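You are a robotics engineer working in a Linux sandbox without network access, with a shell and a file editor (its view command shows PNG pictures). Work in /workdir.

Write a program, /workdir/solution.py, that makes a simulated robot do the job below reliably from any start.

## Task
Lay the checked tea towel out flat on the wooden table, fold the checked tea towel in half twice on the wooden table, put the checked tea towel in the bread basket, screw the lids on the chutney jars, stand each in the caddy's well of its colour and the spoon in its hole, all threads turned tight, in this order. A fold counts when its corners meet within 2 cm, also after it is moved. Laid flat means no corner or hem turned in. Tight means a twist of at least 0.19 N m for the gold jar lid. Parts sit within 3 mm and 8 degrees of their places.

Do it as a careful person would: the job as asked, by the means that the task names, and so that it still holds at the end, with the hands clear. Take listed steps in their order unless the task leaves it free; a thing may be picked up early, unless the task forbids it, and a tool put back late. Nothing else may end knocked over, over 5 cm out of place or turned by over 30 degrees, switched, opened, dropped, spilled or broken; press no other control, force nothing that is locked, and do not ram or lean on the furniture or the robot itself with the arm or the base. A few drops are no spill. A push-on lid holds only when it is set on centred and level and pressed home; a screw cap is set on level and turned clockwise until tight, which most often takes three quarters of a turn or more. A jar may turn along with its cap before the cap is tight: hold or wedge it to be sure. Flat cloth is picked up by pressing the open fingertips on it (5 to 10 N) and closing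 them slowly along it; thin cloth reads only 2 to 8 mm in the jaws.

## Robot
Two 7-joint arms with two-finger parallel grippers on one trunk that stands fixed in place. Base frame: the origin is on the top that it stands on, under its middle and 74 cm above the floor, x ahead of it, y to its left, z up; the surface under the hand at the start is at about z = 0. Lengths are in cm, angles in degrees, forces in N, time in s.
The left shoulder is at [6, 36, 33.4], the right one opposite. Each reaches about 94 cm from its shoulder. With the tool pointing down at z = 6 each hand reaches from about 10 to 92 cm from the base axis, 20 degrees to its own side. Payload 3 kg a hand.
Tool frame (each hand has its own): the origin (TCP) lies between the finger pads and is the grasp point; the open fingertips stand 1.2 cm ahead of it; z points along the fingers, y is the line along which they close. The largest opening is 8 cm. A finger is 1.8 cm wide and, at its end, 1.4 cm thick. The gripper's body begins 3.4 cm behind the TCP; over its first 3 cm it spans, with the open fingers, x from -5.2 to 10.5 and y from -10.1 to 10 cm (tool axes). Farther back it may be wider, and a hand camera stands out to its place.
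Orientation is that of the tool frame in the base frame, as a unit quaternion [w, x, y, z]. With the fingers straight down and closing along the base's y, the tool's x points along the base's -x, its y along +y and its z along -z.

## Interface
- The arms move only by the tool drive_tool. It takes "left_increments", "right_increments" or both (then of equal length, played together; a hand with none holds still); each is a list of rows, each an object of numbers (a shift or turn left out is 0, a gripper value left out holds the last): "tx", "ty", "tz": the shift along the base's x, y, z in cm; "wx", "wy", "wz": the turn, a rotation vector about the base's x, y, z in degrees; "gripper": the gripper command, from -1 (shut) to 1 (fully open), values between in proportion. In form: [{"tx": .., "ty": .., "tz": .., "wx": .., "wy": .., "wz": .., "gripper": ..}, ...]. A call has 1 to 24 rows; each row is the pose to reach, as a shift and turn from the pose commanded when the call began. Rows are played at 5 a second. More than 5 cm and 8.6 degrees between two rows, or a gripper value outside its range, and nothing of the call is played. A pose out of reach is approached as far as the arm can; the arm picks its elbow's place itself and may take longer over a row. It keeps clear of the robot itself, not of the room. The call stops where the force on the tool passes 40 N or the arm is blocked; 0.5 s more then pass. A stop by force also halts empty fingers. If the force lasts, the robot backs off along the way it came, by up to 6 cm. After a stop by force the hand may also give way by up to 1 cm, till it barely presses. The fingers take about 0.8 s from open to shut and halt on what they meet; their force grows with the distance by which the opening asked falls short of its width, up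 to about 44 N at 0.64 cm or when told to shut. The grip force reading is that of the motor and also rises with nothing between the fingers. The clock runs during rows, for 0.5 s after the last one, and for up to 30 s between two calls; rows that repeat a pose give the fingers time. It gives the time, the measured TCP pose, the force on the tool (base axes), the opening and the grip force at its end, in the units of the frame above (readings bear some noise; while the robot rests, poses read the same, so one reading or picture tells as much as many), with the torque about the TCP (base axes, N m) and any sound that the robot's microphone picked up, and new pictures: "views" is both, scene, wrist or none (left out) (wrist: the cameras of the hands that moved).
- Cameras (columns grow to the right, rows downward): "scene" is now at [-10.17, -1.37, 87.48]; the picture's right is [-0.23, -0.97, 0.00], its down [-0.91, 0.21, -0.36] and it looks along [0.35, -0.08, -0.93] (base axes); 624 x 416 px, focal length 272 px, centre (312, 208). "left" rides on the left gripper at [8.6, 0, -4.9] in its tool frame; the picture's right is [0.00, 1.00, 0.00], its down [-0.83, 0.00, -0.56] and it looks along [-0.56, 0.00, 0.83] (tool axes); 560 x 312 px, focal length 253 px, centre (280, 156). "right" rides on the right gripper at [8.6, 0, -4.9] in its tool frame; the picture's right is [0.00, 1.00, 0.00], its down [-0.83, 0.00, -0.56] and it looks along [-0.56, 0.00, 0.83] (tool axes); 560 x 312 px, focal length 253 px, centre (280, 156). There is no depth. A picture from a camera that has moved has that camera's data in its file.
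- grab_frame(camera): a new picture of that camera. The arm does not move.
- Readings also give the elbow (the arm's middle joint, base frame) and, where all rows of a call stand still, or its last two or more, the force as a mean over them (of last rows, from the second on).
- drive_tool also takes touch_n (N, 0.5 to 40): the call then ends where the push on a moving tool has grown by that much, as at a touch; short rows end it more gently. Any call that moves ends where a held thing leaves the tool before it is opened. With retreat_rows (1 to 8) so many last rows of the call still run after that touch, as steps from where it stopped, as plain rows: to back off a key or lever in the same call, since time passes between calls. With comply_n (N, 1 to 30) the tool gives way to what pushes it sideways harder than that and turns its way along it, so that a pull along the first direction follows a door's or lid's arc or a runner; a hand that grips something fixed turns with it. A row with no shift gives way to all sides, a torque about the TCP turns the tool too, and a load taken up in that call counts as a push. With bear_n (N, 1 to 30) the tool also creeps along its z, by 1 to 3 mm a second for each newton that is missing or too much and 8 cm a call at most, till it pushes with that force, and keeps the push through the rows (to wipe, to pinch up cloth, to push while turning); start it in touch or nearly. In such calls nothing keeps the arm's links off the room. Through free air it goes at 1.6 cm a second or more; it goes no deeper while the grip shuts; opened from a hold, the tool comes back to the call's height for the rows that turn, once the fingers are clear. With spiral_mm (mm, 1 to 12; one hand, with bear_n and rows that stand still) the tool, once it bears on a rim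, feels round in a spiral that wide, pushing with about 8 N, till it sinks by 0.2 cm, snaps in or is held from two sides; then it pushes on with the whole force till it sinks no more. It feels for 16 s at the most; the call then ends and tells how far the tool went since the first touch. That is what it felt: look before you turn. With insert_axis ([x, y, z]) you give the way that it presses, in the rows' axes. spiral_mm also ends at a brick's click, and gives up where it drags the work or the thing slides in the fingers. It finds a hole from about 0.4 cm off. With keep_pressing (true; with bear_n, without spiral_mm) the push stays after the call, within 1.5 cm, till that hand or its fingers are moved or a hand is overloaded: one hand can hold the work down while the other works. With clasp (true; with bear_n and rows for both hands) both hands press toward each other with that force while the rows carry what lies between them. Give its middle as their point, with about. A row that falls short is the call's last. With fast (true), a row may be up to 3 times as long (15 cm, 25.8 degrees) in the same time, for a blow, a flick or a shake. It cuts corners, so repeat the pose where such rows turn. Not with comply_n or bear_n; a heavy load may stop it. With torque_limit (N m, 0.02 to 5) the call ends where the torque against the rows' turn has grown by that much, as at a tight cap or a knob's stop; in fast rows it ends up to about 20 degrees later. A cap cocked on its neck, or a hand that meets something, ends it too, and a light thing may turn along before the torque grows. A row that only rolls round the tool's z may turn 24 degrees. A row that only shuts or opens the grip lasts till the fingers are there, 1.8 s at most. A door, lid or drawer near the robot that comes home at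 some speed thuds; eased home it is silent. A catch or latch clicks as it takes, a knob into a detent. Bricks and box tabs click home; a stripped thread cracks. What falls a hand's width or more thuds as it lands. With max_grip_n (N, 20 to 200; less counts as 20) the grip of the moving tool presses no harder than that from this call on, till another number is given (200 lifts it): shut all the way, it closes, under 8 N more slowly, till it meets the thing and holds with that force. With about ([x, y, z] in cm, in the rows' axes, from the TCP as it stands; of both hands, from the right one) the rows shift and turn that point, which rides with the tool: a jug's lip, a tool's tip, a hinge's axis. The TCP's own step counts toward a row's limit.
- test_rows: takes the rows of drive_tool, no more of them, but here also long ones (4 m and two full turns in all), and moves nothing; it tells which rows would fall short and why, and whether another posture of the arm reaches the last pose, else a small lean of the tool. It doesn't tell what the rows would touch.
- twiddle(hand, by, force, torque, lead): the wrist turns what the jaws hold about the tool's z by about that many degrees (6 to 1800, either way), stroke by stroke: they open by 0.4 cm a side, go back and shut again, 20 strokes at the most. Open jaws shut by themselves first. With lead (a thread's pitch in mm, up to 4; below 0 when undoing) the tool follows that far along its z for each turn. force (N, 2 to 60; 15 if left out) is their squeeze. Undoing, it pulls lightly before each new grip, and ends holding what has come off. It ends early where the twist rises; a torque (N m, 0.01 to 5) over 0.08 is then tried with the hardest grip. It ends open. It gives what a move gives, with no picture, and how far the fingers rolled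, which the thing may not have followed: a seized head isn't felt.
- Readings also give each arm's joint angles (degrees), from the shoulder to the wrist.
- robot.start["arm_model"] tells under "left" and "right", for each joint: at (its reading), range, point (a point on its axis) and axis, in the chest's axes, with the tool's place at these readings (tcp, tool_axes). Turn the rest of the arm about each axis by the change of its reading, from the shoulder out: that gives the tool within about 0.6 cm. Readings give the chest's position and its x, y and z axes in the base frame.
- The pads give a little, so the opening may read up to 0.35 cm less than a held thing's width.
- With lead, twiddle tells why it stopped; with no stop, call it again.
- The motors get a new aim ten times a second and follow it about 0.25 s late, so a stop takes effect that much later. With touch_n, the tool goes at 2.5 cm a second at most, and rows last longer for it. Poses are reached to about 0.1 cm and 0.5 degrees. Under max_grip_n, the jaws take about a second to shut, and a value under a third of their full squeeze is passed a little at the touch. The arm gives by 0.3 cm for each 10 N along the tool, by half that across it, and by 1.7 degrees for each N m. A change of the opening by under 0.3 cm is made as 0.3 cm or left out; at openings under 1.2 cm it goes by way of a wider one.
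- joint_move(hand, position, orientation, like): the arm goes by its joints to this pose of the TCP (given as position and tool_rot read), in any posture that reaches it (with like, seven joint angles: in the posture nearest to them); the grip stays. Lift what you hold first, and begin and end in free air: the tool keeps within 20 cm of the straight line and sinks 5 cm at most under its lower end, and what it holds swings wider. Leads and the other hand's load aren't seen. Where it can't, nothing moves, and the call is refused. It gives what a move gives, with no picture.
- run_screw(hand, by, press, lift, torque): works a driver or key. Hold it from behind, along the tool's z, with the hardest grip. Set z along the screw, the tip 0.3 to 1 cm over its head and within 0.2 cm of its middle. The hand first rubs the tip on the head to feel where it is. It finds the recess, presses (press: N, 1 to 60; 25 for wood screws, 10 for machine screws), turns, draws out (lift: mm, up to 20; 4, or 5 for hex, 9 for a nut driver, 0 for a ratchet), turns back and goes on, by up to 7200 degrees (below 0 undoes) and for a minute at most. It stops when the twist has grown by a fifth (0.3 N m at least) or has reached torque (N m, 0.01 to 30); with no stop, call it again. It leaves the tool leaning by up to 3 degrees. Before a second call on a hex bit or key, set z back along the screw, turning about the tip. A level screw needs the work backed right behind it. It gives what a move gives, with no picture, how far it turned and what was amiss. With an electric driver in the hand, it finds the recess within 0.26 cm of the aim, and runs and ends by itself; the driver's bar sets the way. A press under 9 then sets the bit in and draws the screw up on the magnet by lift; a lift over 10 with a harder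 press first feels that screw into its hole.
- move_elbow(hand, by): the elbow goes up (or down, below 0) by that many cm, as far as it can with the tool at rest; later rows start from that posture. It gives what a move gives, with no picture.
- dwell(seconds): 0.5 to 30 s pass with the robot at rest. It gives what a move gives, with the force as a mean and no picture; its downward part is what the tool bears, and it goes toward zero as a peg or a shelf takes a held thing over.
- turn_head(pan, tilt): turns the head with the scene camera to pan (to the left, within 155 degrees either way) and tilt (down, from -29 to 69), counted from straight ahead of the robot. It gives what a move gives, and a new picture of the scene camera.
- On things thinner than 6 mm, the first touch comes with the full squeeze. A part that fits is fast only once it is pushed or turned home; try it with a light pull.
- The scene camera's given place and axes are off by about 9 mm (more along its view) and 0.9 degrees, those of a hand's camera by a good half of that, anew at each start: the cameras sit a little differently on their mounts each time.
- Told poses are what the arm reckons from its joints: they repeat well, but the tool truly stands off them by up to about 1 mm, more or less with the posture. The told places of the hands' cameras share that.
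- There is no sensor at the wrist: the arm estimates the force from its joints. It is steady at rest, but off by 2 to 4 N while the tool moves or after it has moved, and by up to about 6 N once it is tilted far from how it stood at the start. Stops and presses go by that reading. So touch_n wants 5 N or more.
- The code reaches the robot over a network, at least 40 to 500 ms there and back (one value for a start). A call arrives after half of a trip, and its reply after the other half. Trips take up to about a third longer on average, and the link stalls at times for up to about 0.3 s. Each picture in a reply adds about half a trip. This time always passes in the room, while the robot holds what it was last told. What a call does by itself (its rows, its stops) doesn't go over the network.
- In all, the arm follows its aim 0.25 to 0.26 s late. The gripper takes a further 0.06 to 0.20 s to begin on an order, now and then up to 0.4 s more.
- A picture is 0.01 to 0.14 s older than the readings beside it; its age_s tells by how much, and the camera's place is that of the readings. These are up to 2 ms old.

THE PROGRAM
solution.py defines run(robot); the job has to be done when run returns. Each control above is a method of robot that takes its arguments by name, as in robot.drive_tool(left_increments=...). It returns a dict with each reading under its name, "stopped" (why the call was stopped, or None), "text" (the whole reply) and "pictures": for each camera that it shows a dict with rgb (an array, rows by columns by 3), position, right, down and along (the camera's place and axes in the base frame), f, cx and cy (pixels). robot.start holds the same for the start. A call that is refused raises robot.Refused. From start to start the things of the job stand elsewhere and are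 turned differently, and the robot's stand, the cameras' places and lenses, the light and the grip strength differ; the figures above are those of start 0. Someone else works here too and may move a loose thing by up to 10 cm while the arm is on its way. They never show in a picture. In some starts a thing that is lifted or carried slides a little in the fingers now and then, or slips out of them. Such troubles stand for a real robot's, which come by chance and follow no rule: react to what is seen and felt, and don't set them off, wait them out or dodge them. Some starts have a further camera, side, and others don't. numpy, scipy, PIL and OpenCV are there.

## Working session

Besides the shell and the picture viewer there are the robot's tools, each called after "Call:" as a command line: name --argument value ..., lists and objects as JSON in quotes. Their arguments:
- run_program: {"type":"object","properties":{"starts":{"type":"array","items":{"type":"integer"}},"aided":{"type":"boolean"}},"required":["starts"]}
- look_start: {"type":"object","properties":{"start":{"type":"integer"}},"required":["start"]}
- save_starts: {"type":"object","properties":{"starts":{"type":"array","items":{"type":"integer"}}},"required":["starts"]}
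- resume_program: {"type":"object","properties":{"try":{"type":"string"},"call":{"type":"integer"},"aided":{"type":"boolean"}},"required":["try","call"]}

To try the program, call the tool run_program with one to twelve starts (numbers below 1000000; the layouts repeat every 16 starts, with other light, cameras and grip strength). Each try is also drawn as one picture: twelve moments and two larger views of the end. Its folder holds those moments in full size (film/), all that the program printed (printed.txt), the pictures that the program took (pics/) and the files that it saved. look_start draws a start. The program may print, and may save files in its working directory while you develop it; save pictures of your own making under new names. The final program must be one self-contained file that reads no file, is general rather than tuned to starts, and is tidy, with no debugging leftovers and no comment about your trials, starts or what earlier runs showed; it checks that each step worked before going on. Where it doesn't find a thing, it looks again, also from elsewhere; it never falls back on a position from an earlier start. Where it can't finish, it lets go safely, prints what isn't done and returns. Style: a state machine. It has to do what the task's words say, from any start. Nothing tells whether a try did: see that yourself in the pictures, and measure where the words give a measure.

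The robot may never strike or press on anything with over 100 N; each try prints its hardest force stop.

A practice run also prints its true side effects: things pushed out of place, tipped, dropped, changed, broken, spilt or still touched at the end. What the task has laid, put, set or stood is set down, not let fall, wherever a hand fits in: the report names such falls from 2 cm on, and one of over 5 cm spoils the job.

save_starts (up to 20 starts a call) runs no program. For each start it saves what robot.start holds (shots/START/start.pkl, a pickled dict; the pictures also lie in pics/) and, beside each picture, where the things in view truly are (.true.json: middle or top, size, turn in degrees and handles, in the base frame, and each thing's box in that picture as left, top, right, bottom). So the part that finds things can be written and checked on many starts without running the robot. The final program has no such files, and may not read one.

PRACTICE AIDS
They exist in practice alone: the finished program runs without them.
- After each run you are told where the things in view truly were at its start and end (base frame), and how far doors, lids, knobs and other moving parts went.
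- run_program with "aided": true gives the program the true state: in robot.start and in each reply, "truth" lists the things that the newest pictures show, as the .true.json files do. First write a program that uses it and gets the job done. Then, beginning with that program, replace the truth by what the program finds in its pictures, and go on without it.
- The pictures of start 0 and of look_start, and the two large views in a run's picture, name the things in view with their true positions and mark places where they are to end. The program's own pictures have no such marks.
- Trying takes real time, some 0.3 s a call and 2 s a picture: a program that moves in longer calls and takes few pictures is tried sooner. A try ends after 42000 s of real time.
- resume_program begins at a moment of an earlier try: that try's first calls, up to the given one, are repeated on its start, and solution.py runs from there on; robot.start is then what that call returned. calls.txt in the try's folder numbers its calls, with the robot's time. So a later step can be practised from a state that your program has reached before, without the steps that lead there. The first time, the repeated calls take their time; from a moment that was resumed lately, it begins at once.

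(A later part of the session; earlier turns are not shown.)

```bash
cd /workdir && cat src/g_towel.py
```

```text
# ---------------------------------------------------------------- the towel

CLEAR_AREA = vec(57.0, 29.2)  # the middle of the free part of the table that both hands reach
ROOM = vec(38.0, 5.0), vec(76.7, 53.0)  # the least and greatest x and y that the spread towel is slid to
HANG_HEIGHT = 53.0
NEAREST = {"left": 33.0, "right": 24.0}  # how close to its shoulder a hand pinches
EDGE_INSET, EDGE_OPENING = 3.9, 4.5  # how far inside an edge the inner finger is set, and the jaws' opening
CRUMPLED, FLAT, HALVED, QUARTERED, IN_BASKET = range(5)
SIZE = {FLAT: (WIDTH, LENGTH), HALVED: (WIDTH / 2 + 0.5, LENGTH + 0.3), QUARTERED: (WIDTH / 2 + 0.6, LENGTH / 2 + 0.6)}
TOLERANCE = {FLAT: 1.6, HALVED: 2.2, QUARTERED: 1.3}  # how far the outline may stray before a stage counts as lost
LAYERS = {CRUMPLED: 1, FLAT: 1, HALVED: 2, QUARTERED: 4}
TABLE_EDGE, OVERHANG = 50.4, 2.7  # the table's left edge, and how far cloth stands over it without drooping
PLACE = {FLAT: vec(59.5, 29.8), HALVED: vec(46.0, TABLE_EDGE + OVERHANG - 7.8), QUARTERED: vec(55.5, TABLE_EDGE + OVERHANG - 7.8)}
LEEWAY = {FLAT: (0.7, 0.9, 7.0), HALVED: (1.5, 0.4, 1.5), QUARTERED: (3.0, 0.7, 4.0)}  # in x, y and yaw
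FLAP = 4.3  # how much cloth a fold takes into the jaws
DRAWN_TO = 20.1  # how near the far edge comes to where the lifted one lay; nearer if the jaws took more
HOLD = 1.6  # how far from their ends corners are gripped by the faces
TURN_OVER = [(-0.9, 0.3, -95, -60), (-0.6, 0.65, -100, -35), (-0.1, 0.88, -110, -15), (0.4, 0.75, -110, -10),
             (0.75, 0.45, -110, 0), (0.93, 0.22, -100, 30), (1.0, 0.13, -100, 58)]  # ahead and up from the crease, lean, roll
SWEEP = [(4.9, 2.8, 1.05), (10.5, 8.3, 1.1), (20, 17.5, 1.2)]  # from the crease, from the open side, and up
SWEEP_IN_BASKET = [(-1.5, 2.0, 1.05), (5.0, -3.6, 1.1), (9.3, -7.3, 1.2)]  # ahead and left of the towel's middle, and up
GIVING, TAKING = pose((37, -14), 29, -60, 55), pose((38.15, -16.0), 27.2, -60, -60)
INTO_BASKET = [(23, 27, -58, -56, 0), (23, 24.5, -58, -56, 0), (18, 20, -58, -56, -10), (11.5, 13.5, -64, -48, -20),
               (5, 8, -75, -32, -22), (1.5, 5.3, -84, -20, -19), (0, 4.4, -87, -15, -17)]  # way still to go, z, yaw, lean, roll


def abreast(span, stations):
    """Paths for both hands side by side along y, from stations (x, y of the middle, z, tilt toward +x, lean).

    The lean tips the right hand, and with it its camera, over the towel and away from what stands beside it.
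    """
    return {"left": [pose((x, y + span / 2), z, -90, 0, tilt) for x, y, z, tilt, _ in stations],
            "right": [pose((x, y - span / 2), z, 90, -lean, -tilt) for x, y, z, tilt, lean in stations]}


def hanging_from(xy, z=HANG_HEIGHT):
    """The left hand's pose for holding the towel up over a place, leaning outward to keep the wrist low."""
    return pose(xy, z, heading(np.asarray(xy) - SHOULDER["left"]), 50 * z / HANG_HEIGHT)


def across_corner(corner, opening):
    """The grasp that closes across a corner's axis, with both fingers on the cloth."""
    return pose(corner.xy + (opening - 1.2) * toward(corner.inward), 0, corner.inward)


def along_edge(corner, side, offset=2.0):
    """The grasp that gathers an edge next to its corner; `side` is 1 for the corner's left edge, -1 for its right."""
    along, inward = corner.inward + 45 * side, corner.inward - 45 * side
    return pose(corner.xy + offset * toward(along) + (EDGE_INSET - EDGE_OPENING / 2) * toward(inward), 0, along)


def near_grasp(hand, corner):
    """The grasp at this hand's end of an edge that faces the robot."""
    return along_edge(corner, 1 if hand == "right" else -1)


class Fold:
    """Places the hands for the first fold. Distances count from `origin` along `way`, toward the edge that stays."""

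    HOLDS = {"left": (18.5, 0, 0.96), "right": (-17.5, -15, 1.0)}  # how far left of the middle, lean, a factor on heights

    def __init__(self, origin, way):
        self.origin, self.way = origin, way

    def point(self, along, left=0.0):
        return self.origin + np.multiply.outer(along, self.way) + np.multiply.outer(left, left_of(self.way))

    def pose(self, hand, along, z):
        side, lean, factor = self.HOLDS[hand]
        xy = self.point(along, side)
        return pose(xy, factor * z, nearest_turn(heading(-side * left_of(self.way)), mid_yaw(hand, xy)), lean)

    def paths(self, stations):
        return {hand: [self.pose(hand, *station) for station in stations] for hand in HANDS}


class TowelWork:
    """States for the towel. Each one returns the state that follows.

    The towel is hung from one corner to find the opposite one, stretched between these two to bring
    out a third, and spread from a long edge. Both hands fold it, and the right one trails it into the basket.
    """

    def __init__(self, worker):
        self.worker = worker
        self.stage = CRUMPLED
        self.towel = None
        self.box = None
        self.basket = None
        self.lead = None  # the heading of the end by which the towel is best hung next
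        self.misses = 0  # how many corners in a row could not be taken
        self.laid = self.smoothed = self.stroked = 0  # how often each was done since the step before it
        overview = Towel(View(worker.reading["pictures"]["scene"], Lens()), vec(37, -20), 55, last_row=np.inf)
        self.place = overview.centre if overview.found else CLEAR_AREA  # where the towel was last seen

    def undone(self):
        return ["laying the towel flat", "folding the towel once", "folding the towel again",
                "putting the towel in the basket"][self.stage:]

    # ---- looking

    def look(self, hand, xy, height, reach=32.0):
        """The towel as seen from above a place."""
        yaws = [0.0] if norm(xy - CLEAR_AREA) < 1 else heading(xy - SHOULDER[hand]) + vec(0, -40, 40)
        self.worker.travel(hand, [view_pose(xy - height * math.tan(math.radians(27.5 + lean)) * toward(yaw), height, yaw, lean)
                                  for lean in (-18.5, -5, 10) for yaw in yaws], over=14.0)
        return Towel(self.worker.view(hand), xy, reach)

    def look_over(self, xy):
        """The towel as seen over a place by the hand on that side, with the other one out of the way."""
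        if xy[1] < -34:
            self.worker.park("left")
            return Towel(self.worker.look_down("right", xy, 42, -26.0, over=22.0), xy)
        self.worker.park("right")
        if xy[1] > 36 and self.stage > FLAT:
            return Towel(self.worker.look_down("left", vec(min(xy[0], 64), xy[1]), 36, -26.0, yaws=(90, 70)), xy)
        return self.look("left", CLEAR_AREA if norm(xy - CLEAR_AREA) < 12 else xy, 47 if xy[1] > 0 else 38)

    def find_towel(self):
        """Looks from one place after another till a picture shows all of the towel."""
        places = [self.place, CLEAR_AREA, vec(35, 0), vec(28, -22), vec(35, -55), vec(30, 30)]
        for _ in range(9):
            xy = places.pop(0)
            with contextlib.suppress(OutOfReach):
                towel = self.look_over(xy)
                if towel.found and towel.area > 60:
                    self.towel, self.place = towel, towel.centre
                    if towel.whole or norm(towel.centre - xy) < 3:
                        return towel
                    places.insert(0, towel.centre)
            places.append(xy)
        raise Setback("the towel is not to be seen")

    def look_at_basket(self):
        """Looks down from one place after another till the basket is seen from above; returns that view."""
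        places = [vec(25, -55), vec(30, -75), vec(30, -30), vec(50, -70)]
        places = places if self.basket is None else [self.basket.centre] + places
        while places:
            xy = places.pop(0)
            with contextlib.suppress(OutOfReach):
                view = self.worker.look_down("right", xy, 42, -26.0, over=22.0)
                self.basket = find_basket(view, xy, 22)
                if self.basket is not None:
                    return view
        raise Setback("the basket is not to be seen")

    def look_close(self, hand):
        """The towel as the hand sees it from over its grasp; it has to lie where it was seen before."""
        here = self.worker.pose(hand)[:2]
        towel = Towel(self.worker.view(hand), here, 16.0)
        if towel.found:
            rim = self.towel.rim
            expected = rim[(towel.grid.at(towel.in_sight, rim) > 0.9) & (np.linalg.norm(rim - here, axis=1) < 11)]
            gaps = np.linalg.norm(expected[::3, None] - towel.outline[::3], axis=2).min(axis=1)
            if len(gaps) and np.percentile(gaps, 60) < 1.2:
                return towel
        raise Setback("the towel is no longer where it was")

    def confirm(self, hand, corner):
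        """The same corner as the hand's camera sees it from close by."""
        return next((seen for seen in self.look_close(hand).corners() if norm(seen.xy - corner.xy) < 2.0), corner)

    def misfit(self, stage):
        """How far the towel's outline is from the rectangle that it makes at this stage."""
        self.box, stray = self.towel.rectangle()
        size = vec(self.box.depth, self.box.breadth)
        return max(stray, *np.abs((size if stage == FLAT else np.sort(size)) - SIZE[stage]))

    def way_back(self):
        """The shift in x and y and the turn that bring the towel to the place for its next step."""
        x, y = PLACE[self.stage] - self.box.centre
        return vec(min(x, ROOM[1][0] - self.box.corners()[:, 0].max()), y, -self.box.yaw)

    def near_edge(self):
        """The corners of a long edge that faces the robot, one for each hand, or None."""
        corners = self.towel.corners(0.55)
        pairs = list(itertools.permutations(corners, 2))
        pairs += [(corner, self.towel.edge_end(corner, side))[::side] for corner in corners for side in (1, -1)]
        for right, left in filter(all, pairs):
            along = heading(left.xy - right.xy)
            turns = (nearest_turn(right.inward - along + 45, 0), nearest_turn(left.inward - along + 135, 0))
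            if LENGTH - 3.5 < norm(left.xy - right.xy) < LENGTH + 1 and abs(along - 90) < 30 and max(map(abs, turns)) < 33:
                return {"left": left, "right": right}
        return None

    def free_corner(self, hand):
        """A corner of the towel, or else one of its tips, that this hand can pinch; another after each miss; or None.

        Hung from a corner whose long edge is its right one, the towel later shows a long edge uppermost.
        """
        towel = self.towel
        options = [] if self.lead is None else [towel.tip(toward(self.lead))]
        options += sorted(towel.corners(0.6), key=towel.long_side)
        options += [towel.tip(toward(heading(vec(55, 10) - towel.centre) + turn)) for turn in (0, 60, -60, 120, -120, 180)]
        options = [corner for corner in options
                   if norm(corner.xy - SHOULDER["left"]) > 42 and self.placed(hand, across_corner(corner, 5.0)) is not None]
        return options[self.misses % len(options)] if options else None

    def turned_corners(self):
        """The corners of the spread towel that stand up or are turned in."""
        clean = self.towel.corners(0.66)
        return [xy for xy in self.box.corners() if all(norm(corner.xy - xy) > 2 for corner in clean)]

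    # ---- handling

    def placed(self, hand, grasp):
        """The grasp within the wrist's range, leant and turned as little as keeps the hand clear; or None."""
        middle = mid_yaw(hand, grasp)
        yaws = np.clip(nearest_turn(grasp[3], middle) + vec(0, 15, -15, 30, -30), middle - YAW_RANGE, middle + YAW_RANGE)
        options = [pose(grasp, 1.3, yaw, lean) for yaw in yaws for lean in (0, -8, -15, -25)]
        return next((p for p in options if self.worker.is_free(p) and NEAREST[hand] < norm(p[:2] - SHOULDER[hand]) < 78), None)

    def hover(self, grasps, opening):
        """Brings the hands over their grasps; returns these as the hands can take them."""
        grasps = {hand: self.placed(hand, p) for hand, p in grasps.items()}
        if any(p is None for p in grasps.values()):
            raise Setback("there is no room for the hand at the towel")
        for hand in sorted(grasps):
            self.worker.travel(hand, at_height(grasps[hand], 13), over=13, opening=opening)
        return grasps

    def pinch_corner(self, hand, corner, turn=0.0):
        """Pinches a corner across its axis, a little wider and farther in after each miss."""
        for opening in (5.0, 5.5, 6.0):
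            grasp = self.hover({hand: shifted(across_corner(corner, opening), yaw=turn)}, opening)[hand]
            corner = self.confirm(hand, corner)
            below = BASKET_FLOOR if self.basket is not None and self.basket.contains(grasp[:2]) else 0.0
            if self.worker.pinch({hand: pose(across_corner(corner, opening), *grasp[2:])}, opening, 1 + below / PLY):
                return
        raise Setback("the towel's corner could not be pinched")

    def pinch_edges(self, corners, grasp_at):
        """Pinches next to these corners, given for each hand. A hand that misses tries again, wider."""
        grasps = self.hover({hand: grasp_at(hand, corner) for hand, corner in corners.items()}, EDGE_OPENING)
        grasps = {hand: pose(grasp_at(hand, self.confirm(hand, corners[hand])), *p[2:]) for hand, p in grasps.items()}
        for extra in (0.0, 0.5, 1.0):
            if self.worker.pinch(grasps, EDGE_OPENING + extra):
                return
            grasps = {hand: p for hand, p in grasps.items() if not self.worker.has_cloth(hand)}
        raise Setback("the towel could not be pinched")

    def span(self):
        return norm(self.worker.pose("left")[:2] - self.worker.pose("right")[:2])

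    def tauten(self, longest):
        """Draws the left hand away from the right till the cloth pulls; returns how far apart they end."""
        worker = self.worker
        left, right = worker.pose("left"), worker.pose("right")
        if not worker.move(left=pose((left[0], right[1] + longest), *left[2:]), step=0.4, opening=0, touch_n=6):
            worker.move(left=shifted(worker.pose("left"), (0, -1.0)), opening=0)
        worker.check_cloth(*HANDS)
        return self.span()

    def pressing(self, places, shift, turn, yaw):
        """The left hand's pose for pressing on the towel, at the first place with room for this shift and turn."""
        for xy in np.atleast_2d(places):
            for angle in nearest_turn(yaw, mid_yaw("left", xy) - turn / 2, 180) + vec(0, 30, -30, 60, -60, 90, -90):
                press = pose(xy, 0, angle, 15 * math.cos(math.radians(angle)) * (xy[0] > 60))
                press = at_height(press, contact_height(press, LAYERS[self.stage]) - 0.3)
                if all(self.worker.is_free(shifted(press, k * shift, 0, k * turn), 8.0) for k in (0, 0.5, 1)):
                    return press
        raise Setback("there is no room for the hand at the towel")
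< truncated lines 266-383 >
...     held = worker.pose("right")
        worker.carry(right=[at_height(held, 14), pose((40, max(held[1], -40)), 28, 0), pose((42, 2), 4, 45)])
        worker.release(["right"])
        self.place, self.misses = vec(38, -12), 0
        return self.survey

    def hang_from_corner(self):
        """Lifts the towel by one corner and trails it down, so that the opposite corner comes to lie at its end."""
        worker, towel = self.worker, self.towel
        corner = self.free_corner("left")
        if corner is None:
            return self.fetch
        self.misses += 1
        worker.park("right")
        self.pinch_corner("left", corner)
        start, held = vec(42, -14), worker.pose("left")
        over = np.clip(towel.centre, (34, -24), (49, 36))
        worker.carry(left=[at_height(held, 8), hanging_from((held[:2] + over) / 2, 26), hanging_from(over),
                           hanging_from((41, (over[1] + start[1]) / 2)), hanging_from(start)], step=4.0)
        self.place, self.lead, self.misses, self.laid = CLEAR_AREA, None, 0, 0
        worker.carry(left=[hanging_from((43, -8), 41), pose((47, 16), 27, -70, 20), pose((54, 51), 14, -90)], step=3.0)
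        return self.stretch_diagonal

    def stretch_diagonal(self):
        """Takes the towel's end with the right hand and lays it down from its diagonal, the side corners trailing.

        A towel that trails short is not held by a single corner; it is put down, to be hung from its end.
        """
        worker = self.worker
        self.towel = self.look("right", vec(49, 18), 32)
        end = self.towel.found and self.towel.tip(vec(0, -1))
        if not end or end.xy[1] > 19:
            worker.carry(left=[pose((60, 48), 9, -90), pose((67, 46), 3, -90)])
            worker.release(["left"])
            self.lead = -100
            return self.survey
        self.pinch_corner("right", end)
        worker.carry(**abreast(32, [(48, 29, 18, 0, 0), (47, 24, 31, 0, 0)]))
        span = self.tauten(45)
        y = 8.0 + span / 2
        worker.carry(**abreast(span, [(56, y, 31, 25, 15), (71, y, 31, 55, 15)]), step=4.0)
        paths = abreast(span, [(71, y, 25, 55, 20), (65, y, 21, 40, 20), (55, y, 12, 15, 15), (45, y, 4.5, 0, 5)])
        paths["left"].append(pose((41, 47), 3, -90))
        paths["right"].append(pose((40, 7), 3, 90))
        worker.carry(**paths, step=2.5)
        worker.release(["left"])
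        return self.spread_from_edge

    def spread_from_edge(self):
        """Takes the other end of the long edge that the right hand holds, and spreads the towel from that edge.

        That edge has to lie uppermost, or the other half would hang over it; then the towel is hung from that half's corner.
        """
        worker = self.worker
        self.towel = towel = self.look("left", CLEAR_AREA, 47)
        if not towel.found:
            raise Setback("the towel is not to be seen")
        corner = towel.tip(toward(35))
        edge = worker.pose("right")[:2] - corner.xy
        ours, other = towel.continuity(corner), towel.continuity(towel.tip(toward(-35)))
        if not 28 < norm(edge) < 40 or ours < max(0.6, other - 0.04):
            worker.release(["right"])
            self.lead = -35 if other > 0.6 else None
            return self.survey
        if not corner.likeness:
            corner.inward = heading(edge) - 45
        self.pinch_edges({"left": corner}, lambda _, seen: shifted(along_edge(seen, -1, 1.3), yaw=180))

        def across(span, stations):
            return {"left": [pose((x, y + span / 2), z, 0, 0.3 * lean, -25) for x, y, z, lean in stations],
                    "right": [pose((x, y - span / 2), z, 90 + lean / 2, lean) for x, y, z, lean in stations]}

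        worker.carry(left=[at_height(worker.pose("left"), 8)], right=[pose((44, 10), 10, 90)])
        worker.carry(**across(29, [(48, 25, 22, 0), (44, 25, 35, -20)]))
        worker.carry(**across(self.tauten(32) - 1, [(39, 27.5, 35, -40), (39, 27.5, 34, -40)]))
        worker.call("dwell", seconds=2.0)  # from rest, a brisk start leaves the hem behind, so that it is not turned under
        worker.carry(left=[pose((48.5, 43), 26, 0, -12, -25), pose((57, 44), 18, 0, 5, -25), pose((64, 45), 9.5, 5, 15, -15),
                           pose((68, 45), 3.5, 10, 15)],
                     right=[pose((48.5, 12), 26, 70, -40), pose((55, 14), 17, 85, -30, -6), pose((61.5, 17), 9, 100, -18, -13),
                            pose((65, 18), 3.5, 115, -7, -20)], step=4.5)
        worker.release(HANDS)
        return self.survey

    def lay_flat(self):
        """Takes the clean near edge by both ends and lays the towel down toward the robot."""
        worker = self.worker
        self.pinch_edges(self.near_edge(), near_grasp)
        span, y = LENGTH - 4.2, CLEAR_AREA[1]
        worker.carry(**abreast(min(span, self.span()), [(47, y, 18, 0, 0), (52, y, 33, 15, 15)]), step=4.0)
        worker.carry(**abreast(span, [(73, y, 33, 55, 15)]), step=3.0)
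        worker.call("dwell", seconds=2.0)  # a hem that swings forward as it lands is turned under
        worker.carry(**abreast(span, [(73, y, 30.5, 55, 15), (69, y, 28, 50, 15), (65, y, 24.7, 40, 15)]), step=1.2)
        worker.carry(**abreast(span, [(57, y, 17, 20, 10), (46, y, 5, 0, 0), (42, y, 1.75, 0, 0)]), step=2.5)
        worker.play({hand: [{"tx": -w / 2, "gripper": gripper_value(w)} for w in (0, 1.25, 2.5, 2.5)] for hand in HANDS})
        worker.release(HANDS, 2.5)
        self.laid, self.smoothed, self.stroked = self.laid + 1, 0, 0
        return self.survey

    def smooth(self):
        """Draws out what is tucked under: slides the towel away from its near edge, and next time from its worst corner."""
        corners = self.box.corners()
        worst = max(corners, key=lambda xy: np.linalg.norm(self.towel.outline - xy, axis=1).min())
        away = np.sign(self.box.centre - worst) if self.smoothed else self.box.ahead
        self.smoothed += 1
        self.draw(np.clip(4.3 * away, ROOM[0] - corners.min(axis=0), ROOM[1] - corners.max(axis=0)))
        return self.survey

    def stroke_corner(self):
        """Strokes a corner of the spread towel outward."""
        corners = self.turned_corners()
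        corner = corners[self.stroked % len(corners)]
        self.stroked += 1
        outward = np.sign(corner - self.box.centre)
        self.stroke_down(shifted(self.pressing(corner - outward, -3 * outward, 0, 0), z=0.3), 3 * outward)
        return self.survey

    def bring_back(self):
        """Slides the towel to where the hands can work on it."""
        shift, turn = self.way_back()[:2], self.way_back()[2]
        if norm(shift) < (2.5 if abs(turn) > LEEWAY[self.stage][2] else 0.35):  # cloth follows a small turn only while it slides
            shift = shift + 3.5 * unit(CLEAR_AREA - (5, 0) - PLACE[self.stage])
        self.draw(shift, turn)
        return self.survey

    def fold_once(self):
        """Lifts the near edge, which draws the far one within reach, and lays it on that."""
        worker, half = self.worker, WIDTH / 2
        fold = Fold(self.box.point(-half, 0), self.box.ahead)
        if not all(worker.is_free(fold.pose(hand, FLAP - 2.75, FINGERTIP)) for hand in HANDS):
            return self.bring_back
        self.take_edge(fold)
        self.stage = CRUMPLED
        worker.carry(**fold.paths([(FLAP, 8), (2.5, 11.1), (2.0, 18.5)]), step=2.5)
        worker.carry(**fold.paths([(DRAWN_TO - half, 14.5)]), step=2.0)
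        edge, way = self.far_edge(fold.point(DRAWN_TO), fold.way)
        flap = FLAP + float(np.clip(0.8 * (fold.point(DRAWN_TO) - edge) @ fold.way, -1.5, 1.5))
        fold, radius = Fold(edge, way), half - flap
        arc = [(along * radius - half, FINGERTIP + up * radius) for along, up in ((0.12, 1.14), (0.43, 0.94), (0.78, 0.48))]
        worker.carry(**fold.paths(arc + [(-flap - 0.9, 4.4), (-flap - 0.2, 3.1)]), step=2.0)
        self.wipe_open(fold, flap)
        self.stage, self.place, self.smoothed = HALVED, fold.point(-half / 2), 0
        worker.park("right")
        for side, turn, length in ((-1, 0, 2.5), (1, 35, 3.5)):
            touch = pose(fold.point(-1.0, side * (LENGTH / 2 - 1.0)), FINGERTIP + 2.4 * PLY, heading(way) + turn - 90)
            self.stroke_down(touch, length * toward(heading(way) + turn))
        return self.survey

    def turn_strip(self):
        """Turns the halved towel till its open side nearly faces the table's edge."""
        press = self.box.point(1.0, 2.3)
        self.slide(press, vec(44, 43) - press, 80 - self.box.yaw, self.box.yaw - 20)
        return self.survey

    def stretch_strip(self):
        """Draws a ridge out of the halved towel."""
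        self.smoothed += 1
        self.slide(self.box.point(self.box.depth / 2 - 4, 0), 3 * self.box.ahead, 0, self.box.yaw)
        return self.survey

    def fold_again(self):
        """Takes the near pair of corners where it stands over the table's edge, and turns it over onto the far pair."""
        worker, box, radius = self.worker, self.box, LENGTH / 2 - HOLD
        self.grip_overhang(pose(box.point(-radius, 6.5), 0, 90, -100, -80))
        crease = worker.pose("left")[:2] + (radius + 0.4) * box.ahead - 0.3 * box.left
        self.stage = CRUMPLED
        worker.carry(left=[pose(crease + ahead * radius * box.ahead, up * radius, 90, lean, roll)
                           for ahead, up, lean, roll in TURN_OVER], step=2.0)
        self.let_go_outward()
        self.stage, self.place = QUARTERED, box.point(LENGTH / 4, 0)
        return self.open_flap

    def let_go_outward(self):
        """Opens the left hand upward at the table's edge, and draws the lower finger out."""
        worker, end = self.worker, self.worker.pose("left")
        widths = vec(0.8, 1.6, 2.4, 2.4)
        worker.play_grips({"left": [end] + [shifted(end, z=width / 2) for width in widths]}, widths)
        worker.move(left=[shifted(end, (-0.5, 4), 1.2), pose((end[0] - 6, end[1] + 7), 14, 90, -90), pose((52, 50), 28, 90)], step=3.0)

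    def open_flap(self):
        """The half that was turned over by one corner trails its other one; a finger sweeps that into place."""
        for _ in range(3):
            towel = self.find_towel()
            self.box, stray = towel.rectangle()
            box = self.box
            if abs(box.depth - LENGTH / 2) > 5 or abs(box.yaw) > 20:
                break
            if stray < 1.5 and towel.evenness(box) > 0.6:
                self.draw(vec(0, TABLE_EDGE - 1.0 - box.corners()[:, 1].max()))  # the fold is judged with all of it on the table
                break
            path = [pose(box.corners()[1] + ahead * box.ahead - right * box.left, FINGERTIP + up, box.yaw - 20)
                    for ahead, right, up in SWEEP]
            self.worker.travel("left", at_height(path[0], 8), over=12, opening=0)
            self.worker.move(left=path, step=1.0)
            self.worker.lift("left", 12)
        return self.survey

    def take_corners(self):
        """Lifts the folded towel by the faces of all four corners."""
        self.grip_overhang(pose(self.box.corners()[2] - (HOLD + 0.3, 0), 0, -52, 52, -80))
        self.stage, held, inward = CRUMPLED, self.worker.pose("left")[:2], toward(-142)
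        self.worker.carry(left=[pose(held + way * inward, z, -52, 52, roll)
                                for way, z, roll in ((0, 4, -60), (3, 11, -35), (8, 19, -12), (12, 27, 0))], step=2.5)
        return self.hand_over

    def hand_over(self):
        """The right hand grips the towel just below the corners."""
        worker, outward = self.worker, toward(GIVING[3])
        self.look_at_basket()
        worker.travel("right", shifted(TAKING, 12 * outward, 5), over=34, opening=7.0)
        worker.carry(left=GIVING)
        self.place = GIVING[:2]
        worker.move(right=TAKING, step=1.5)
        worker.shut_gently("right")
        worker.grip("left", 3.0)
        worker.move(left=shifted(GIVING, -12 * outward, 8))
        worker.park("left")
        return self.put_in_basket

    def put_in_basket(self):
        """Lays the towel down along the basket's diagonal and lets go just over its floor."""
        worker, basket = self.worker, self.basket
        end, back = basket.point(7.0, 3.7), toward(basket.yaw - 147)
        path = [pose(end + distance * back, z, basket.yaw + yaw, lean, roll) for distance, z, yaw, lean, roll in INTO_BASKET]
        worker.carry(right=path[0])
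        worker.call("dwell", seconds=1.5)
        seen = find_basket(worker.view("right"), basket.centre, 14)
        if seen is not None and norm(seen.centre - basket.centre) > 2.0:
            self.basket = seen
            return self.put_in_basket
        self.place = basket.centre
        worker.carry(right=path[1:-1], step=2.0)
        worker.move(right=path[-1], step=0.5, opening=0, touch_n=10)
        worker.release(["right"], 3.0, 8.0)
        self.smoothed = 0
        return self.check_basket

    def check_basket(self):
        self.towel = towel = Towel(self.look_at_basket(), self.basket.centre, z=BASKET_FLOOR + 1.0)
        if not towel.found or not self.basket.contains(towel.outline, 1.0):
            raise Setback("the towel does not lie inside the basket")
        self.place = towel.centre
        misfit, evenness = self.misfit(QUARTERED), towel.evenness(self.box)
        if evenness < 0.72 and misfit < 6 and self.smoothed < 2:
            return self.smooth_in_basket
        if evenness < 0.5 or misfit > 2.2 or towel.notch(self.box) > 2.1:
            raise Setback("the towel's folds did not hold in the basket")
        self.stage = IN_BASKET
        return None

    def smooth_in_basket(self):
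        """Sweeps a corner of the upper half open that curled over while the towel hung."""
        worker, box = self.worker, self.box
        self.smoothed += 1
        path = [pose(self.basket.clip(box.point(ahead, left), 3.4), BASKET_FLOOR + FINGERTIP + up, box.yaw - 45)
                for ahead, left, up in SWEEP_IN_BASKET]
        with contextlib.suppress(OutOfReach):
            worker.travel("right", at_height(path[0], 9), over=12, opening=0)
            worker.move(right=path, step=1.0)
        worker.lift("right", 12)
        return self.check_basket

    def recover(self):
        """Lays down what the hands still hold, and gets them clear."""
        worker = self.worker
        holding = [hand for hand in HANDS if worker.has_cloth(hand) and worker.pose(hand)[2] > 10]
        for hand in HANDS:
            if hand not in holding:
                worker.release([hand])
                worker.park(hand)
        if holding:
            high = float(np.clip(max(worker.pose(hand)[2] for hand in holding), 12, 35))
            paths = abreast(float(np.clip(self.span(), 20, 28)), [(46, 27, high, 0, 0), (53, 27, 3.5, 0, 0)])
            worker.move(**{hand: paths[hand] for hand in holding}, step=3.0)
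            self.place = CLEAR_AREA
            worker.release(holding)
```

```bash
cd /workdir && cat src/f_robot.py src/z_main.py src/e_basket.py
```

```text
# ---------------------------------------------------------------- planning moves

FINGERTIP = 1.24  # how far the TCP stands over what the fingertips touch
PLY = 0.1  # how thick one layer of cloth is
PRESS_DEPTH = 0.27  # sent this far past a touch, the fingertips bear with about 7 N
PARKED = {"left": pose((48, 40), 30, -20), "right": pose((38, -52), 30, 30)}
PLAIN_POSTURE = {"left": [5, -20, 0, 145, 0, 55, -25], "right": [-27, -30, 0, 155, 0, 55, -57]}  # joint angles when parked
HUB = {"left": pose((32, 10), 22, -60), "right": pose((25, 6), 18, 80)}
ROBOT_POSTS = [(6, 36, 9.5, 60), (6, -36, 9.5, 60), (0, 0, 7.5, 90)]  # x, y, radius and height
WRIST_POINTS = [(*(radius * toward(angle)), z) for angle in range(0, 360, 30)
                for radius, z in ((4.5, -11), (5, -16), (6, -21), (6, -27))]
WALL = 78.3


def hand_points(opening):
    """Points on the outside of the fingers, the gripper's body and its camera, in tool axes."""
    fingers = [(x, side * (opening / 2 + y), z) for side in (-1, 1) for x in (-0.9, 0.9)
               for z, thickness in ((1.2, 1.4), (-1.0, 2.0), (-3.4, 2.8)) for y in (0, thickness)]
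    body = [(x, y, z) for x in (-3.2, 0, 3.2) for y in np.linspace(-10.2, 10.2, 11) for z in (-3.4, -10)]
    camera = [(x, y, -4.7) for x in (-5.4, 5.5, 8, 10.9) for y in (-2, 0, 2)]
    return np.array(fingers + body + camera)


def clearance(p, opening, posts):
    """The least gap between the hand at this pose and a number of upright posts."""
    points, posts = rotation(p).apply(hand_points(opening)) + p[:3], np.array(posts + ROBOT_POSTS)
    beside = np.linalg.norm(points[:, None, :2] - posts[:, :2], axis=2) - posts[:, 2]
    return float(np.maximum(beside, points[:, None, 2] - posts[:, 3]).min())


def room_below(p):
    """How high the gripper's body and camera stay over the table at this pose."""
    points = hand_points(0.0)
    return float(rotation(p).apply(points[points[:, 2] < -3])[:, 2].min() + p[2])


def room_at_back(p):
    """The least gap between the hand and wrist at this pose and the wall or the leaflet before it."""
    x, y, z = (rotation(p).apply(np.r_[hand_points(5.0), WRIST_POINTS]) + p[:3]).T
    before = (z - STAND_SLOPE * (x - STAND_FRONT)) / math.hypot(1, STAND_SLOPE)
    return float(min(np.max([y - STAND_END, z - STAND_TOP, before], axis=0).min(), WALL - x.max()))


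def contact_height(p, layers):
    """How high the TCP stands when the fingertips meet so many layers of cloth."""
    lean = math.radians(abs(p[4]))
    return FINGERTIP * math.cos(lean) + 0.9 * math.sin(lean) + 0.04 + PLY * layers


def tipped(p, direction, angle):
    """The pose rolled so that the fingers tip toward this direction, which lowers the finger on the other side."""
    return pose(p, p[2], p[3], p[4], math.copysign(angle, direction @ toward(p[3] + 90)))


class Worker(Arms):
    """The arms together with their cameras."""

    def __init__(self, robot):
        super().__init__(robot)
        self.lenses = {hand: Lens() for hand in HANDS}
        self.posts = []  # what stands on the table and is to be kept clear of

    def view(self, hand):
        return View(self.call("grab_frame", camera=hand)["pictures"][hand], self.lenses[hand])

    def is_free(self, p, opening=5.5):
        return min(room_at_back(p), clearance(p, opening, self.posts)) > 0.3

    def route(self, hand, goal, over):
        """A clear way to the goal that stays at the height `over` or above and is in reach, or None."""
        now = self.pose(hand)
        rise, arrive = (at_height(p, max(p[2], over)) for p in (now, goal))
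        hub = at_height(HUB[hand], max(HUB[hand][2], over))
        margin = min(3.0, room_at_back(now), max(0.5, room_at_back(goal))) - 0.3
        retreats = [shifted(now, shift, 4) for shift in (16 * unit(SHOULDER[hand] + (25, 0) - now[:2]), (-18, 0))]
        before = pose((min(goal[0], STAND_FRONT - 8), goal[1]), *arrive[2:])
        for path in ([rise, arrive, goal], [rise, pose(hub, hub[2], *now[3:]), hub, before, arrive, goal],
                     *([shifted(now, z=2), p, at_height(p, max(p[2], over)), arrive, goal] for p in retreats)):
            passed = np.concatenate([np.linspace(a, b, 15) for a, b in zip(path, path[1:])])
            if min(map(room_at_back, passed)) > margin and self.reaches(hand, path):
                return path
        return None

    def travel(self, hand, goals, over=16.0, **options):
        """Goes to the first of these poses that can be reached, and returns it."""
        for _ in range(2):
            for goal in np.atleast_2d(goals):
                path = self.route(hand, goal, over)
                if path is not None:
                    with contextlib.suppress(OutOfReach):
                        self.move(**{hand: path}, **options)
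                        return goal
            self.raise_elbows(*HANDS)
            self.unwind(hand)
        raise OutOfReach(f"the {hand} hand cannot reach {np.round(np.atleast_2d(goals)[0], 1).tolist()}")

    def raise_elbows(self, *hands):
        """Brings back elbows that have swung sideways, where they hinder both arms."""
        for hand in hands:
            with contextlib.suppress(Setback):
                self.call("move_elbow", hand=hand, by=20.0)

    def unwind(self, hand):
        """Parks an empty hand by its joints if the arm has wound itself up toward their ends."""
        if np.abs(self.reading[hand + "_joint angles"][:3]).max() > 110 and not self.holds(hand, 0.1, 6.0):
            x, y, z, w = map(float, rotation(PARKED[hand]).as_quat())
            with contextlib.suppress(Setback):
                self.call("joint_move", hand=hand, position=PARKED[hand][:3].tolist(), orientation=[w, x, y, z],
                          like=PLAIN_POSTURE[hand])

    def look_down(self, hand, xy, height, lean=-22.0, over=16.0, yaws=(45, 10, 80, -25, 120)):
        """A picture from straight above a place."""
        side = 1 if hand == "right" else -1
        self.travel(hand, [view_pose(xy, height, side * yaw, lean) for yaw in yaws], over)
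        return self.view(hand)

    def feel_down(self, hand, z, step=0.5, force=6):
        """Lowers the hand toward this height till it touches something; returns the height where it stands."""
        self.move(**{hand: at_height(self.pose(hand), z)}, step=step, touch_n=force)
        return self.pose(hand)[2]

    def holds(self, hand, least, most):
        return least < self.width(hand) < most and self.reading[hand + "_gripper_force"] > 2

    def park(self, hand):
        if norm(self.pose(hand)[:3] - PARKED[hand][:3]) > 1:
            self.travel(hand, PARKED[hand], over=22.0)
            self.unwind(hand)
            self.raise_elbows(hand)

    def pinch(self, grasps, opening, layers=1):
        """Presses the open fingertips on flat cloth and closes them slowly along it; tells whether they hold it."""
        touch = {hand: contact_height(p, layers) for hand, p in grasps.items()}
        self.press_down({hand: at_height(p, touch[hand]) for hand, p in grasps.items()}, opening)
        rise = {hand: float(np.clip(self.pose(hand)[2] - touch[hand], -0.15, 0.6)) for hand in grasps}
        for _ in range(3):
            widths = np.r_[np.linspace(opening, 0, math.ceil(opening / 0.72) + 1)[1:], 0, 0]
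            if self.play({hand: [{"gripper": gripper_value(width), "tx": 0.001 * i, "tz": rise[hand]}
                                 for i, width in enumerate(widths)] for hand in grasps}):
                break
            opening, rise = max(0.1, *(self.width(hand) for hand in grasps)), dict.fromkeys(grasps, -0.1)
        self.move(**{hand: at_height(self.pose(hand), touch[hand] + 2.0) for hand in grasps}, opening=0, step=1.5)
        return all(self.has_cloth(hand) for hand in grasps)

    def press_down(self, touching, opening):
        """Eases the open fingertips down to these poses, where they touch, and on till they press."""
        self.move(**{hand: shifted(p, z=2.5) for hand, p in touching.items()}, opening=opening, step=3.0)
        descent = [{"tz": z - 2.5} for z in (1.5, 0.8, 0.45, 0.3, 0.2, 0.1, 0.0, -0.1, -0.2, -PRESS_DEPTH, -PRESS_DEPTH)]
        self.play(dict.fromkeys(touching, descent))

    def scoop(self, pins, outward, opening):
        """Takes up an edge of the towel.

        One finger pins it at the place given for the hand, while the other one, on the `outward`
        side, scrapes along the table toward it.
        """
        step, press = 0.13, 0.2  # how much higher the pinning finger stands, and the extra press while closing

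        def at(pin, width):
            roll = math.atan2(step, max(width, 1.5) + 1.4)
            z = contact_height(pin, 0) - 0.04 + step - width / 2 * math.sin(roll)
            return tipped(pose(pin[:2] + max(width, 0.8) / 2 * outward, z, *pin[3:]), -outward, math.degrees(roll))

        starts = {hand: at(pin, opening) for hand, pin in pins.items()}
        self.press_down(starts, opening)
        for share in (1.0, 0.5, 0.0):
            widths = np.r_[opening, np.linspace(opening, 0, math.ceil(opening / 0.37) + 1), 0, 0]
            if self.play_grips({hand: [starts[hand]] + [shifted(at(pin, width), z=-share * press) for width in widths]
                                for hand, pin in pins.items()}, widths):
                break
            opening = max(0.1, *(self.width(hand) for hand in pins))
            starts = {hand: shifted(self.pose(hand), z=PRESS_DEPTH) for hand in pins}
        self.move(**{hand: pose(self.pose(hand), 3.5, *pin[3:]) for hand, pin in pins.items()}, opening=0, step=1.5)

    def play_grips(self, paths, widths):
        """Goes from the first pose of each path through the others, a row each, with these openings of the jaws."""
        return self.play({hand: [dict(row, gripper=gripper_value(width), tx=row["tx"] + 0.001 * i)
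                                 for i, (row, width) in enumerate(zip(rows_along(path), widths))]
                          for hand, path in paths.items()})

    def shut_gently(self, hand, shift=vec(0, 0, 0)):
        """Closes the jaws slowly on the cloth between them, while the hand moves by so much."""
        shares = vec(1, 0.84, 0.68, 0.53, 0.39, 0.27, 0.16, 0.06, 0, 0)
        self.play_grips({hand: [self.pose(hand) + (1 - share) * np.r_[shift, 0, 0, 0] for share in shares]},
                        self.width(hand) * shares[1:])
        self.grip(hand, 0)
        self.check_cloth(hand)

    def has_cloth(self, hand):
        return self.holds(hand, 0.1, 2.5)

    def check_cloth(self, *hands):
        for hand in hands:
            if not self.has_cloth(hand):
                raise Setback(f"the {hand} hand has no hold on the towel")

    def carry(self, step=3.0, **paths):
        self.move(step=step, opening=0, **paths)
        self.check_cloth(*paths)

    def release(self, hands, opening=3.5, z=12.0):
        """Opens the fingers and raises the hands straight up."""
        self.play({hand: [{"gripper": gripper_value(max(opening, self.width(hand)))}] for hand in hands})
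        self.move(**{hand: at_height(self.pose(hand), max(z, self.pose(hand)[2])) for hand in hands})


# ---------------------------------------------------------------- the state machine

def work_through(work, state, restart, patience):
    """Runs states till one returns None. After a setback it recovers and goes on from `restart`."""
    for _ in range(patience):
        try:
            state = state()
        except Setback as setback:
            print(f"{state.__name__}: {setback}")
            with contextlib.suppress(Setback):
                work.recover()
            state = restart
        if state is None:
            return True
    return False


def run(robot):
    worker = Worker(robot)
    towel, jars = TowelWork(worker), JarWork(worker)
    for work, state, patience in ((jars, jars.get_ready, 4), (towel, towel.survey, 150), (jars, jars.choose_step, 40)):
        if not work_through(work, state, state, patience):
            for let_go in (work.recover, jars.put_spoon_back):
                with contextlib.suppress(Setback):
                    let_go()
            break
    for hand in HANDS:
        with contextlib.suppress(Setback):
            worker.park(hand)
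    undone = towel.undone() + jars.undone()
    print("Not done: " + "; ".join(undone) + "." if undone else "The job is done.")


# ---------------------------------------------------------------- finding the basket

BASKET_LENGTH, BASKET_WIDTH, BASKET_RIM, BASKET_FLOOR = 28.0, 23.0, 3.8, 0.5


def find_basket(view, near, reach):
    """The basket's rim as a rectangle, or None. Wicker is more golden than the table and all else on it."""
    grid = Grid(near - reach - 19, near + reach + 19, 0.25)
    red, yellow = view.tint(view.sample(grid.xy, BASKET_RIM))
    known = np.nan_to_num(yellow, nan=-1.0) > -0.2
    gold = np.where(known, np.clip((yellow - red) / 0.12, 0, 1) - 0.5, 0).astype(np.float32)

    def band(yaw, offset):
        """Points along the rim's straight parts, so far outside its edge."""
        along, across = (np.linspace(2.5 - size / 2, size / 2 - 2.5, 24) for size in (BASKET_LENGTH, BASKET_WIDTH))
        box = Rectangle(np.zeros(2), yaw, BASKET_LENGTH, BASKET_WIDTH)
        return np.array([box.point(along, side * (BASKET_WIDTH / 2 + offset)) for side in (-1, 1)]
                        + [box.point(side * (BASKET_LENGTH / 2 + offset), across) for side in (-1, 1)])

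    def best_place(yaw):
        kernel = np.zeros((161, 161), np.float32)
        for offset in (-0.7, -0.3, 0.3, 0.7):
            columns, rows = np.rint(band(yaw, offset) / grid.cell).astype(int).reshape(-1, 2).T + 80
            np.add.at(kernel, (rows, columns), -np.sign(offset))
        score = cv2.filter2D(gold, -1, kernel, borderType=cv2.BORDER_CONSTANT)
        best = np.unravel_index(score.argmax(), score.shape)
        return score[best], yaw, tuple(grid.xy[best])

    rough = max(map(best_place, range(-90, 90, 4)))[1]
    _, yaw, centre = max(map(best_place, range(rough - 3, rough + 4)))
    sides = (grid.at(gold, centre + band(yaw, -0.5)) - grid.at(gold, centre + band(yaw, 0.7))).mean(axis=1)
    if min(sides[:2].max(), sides[2:].max()) < 0.45 or norm(centre - near) > reach:
        return None
    return Rectangle(vec(*centre), yaw, BASKET_LENGTH, BASKET_WIDTH)
```

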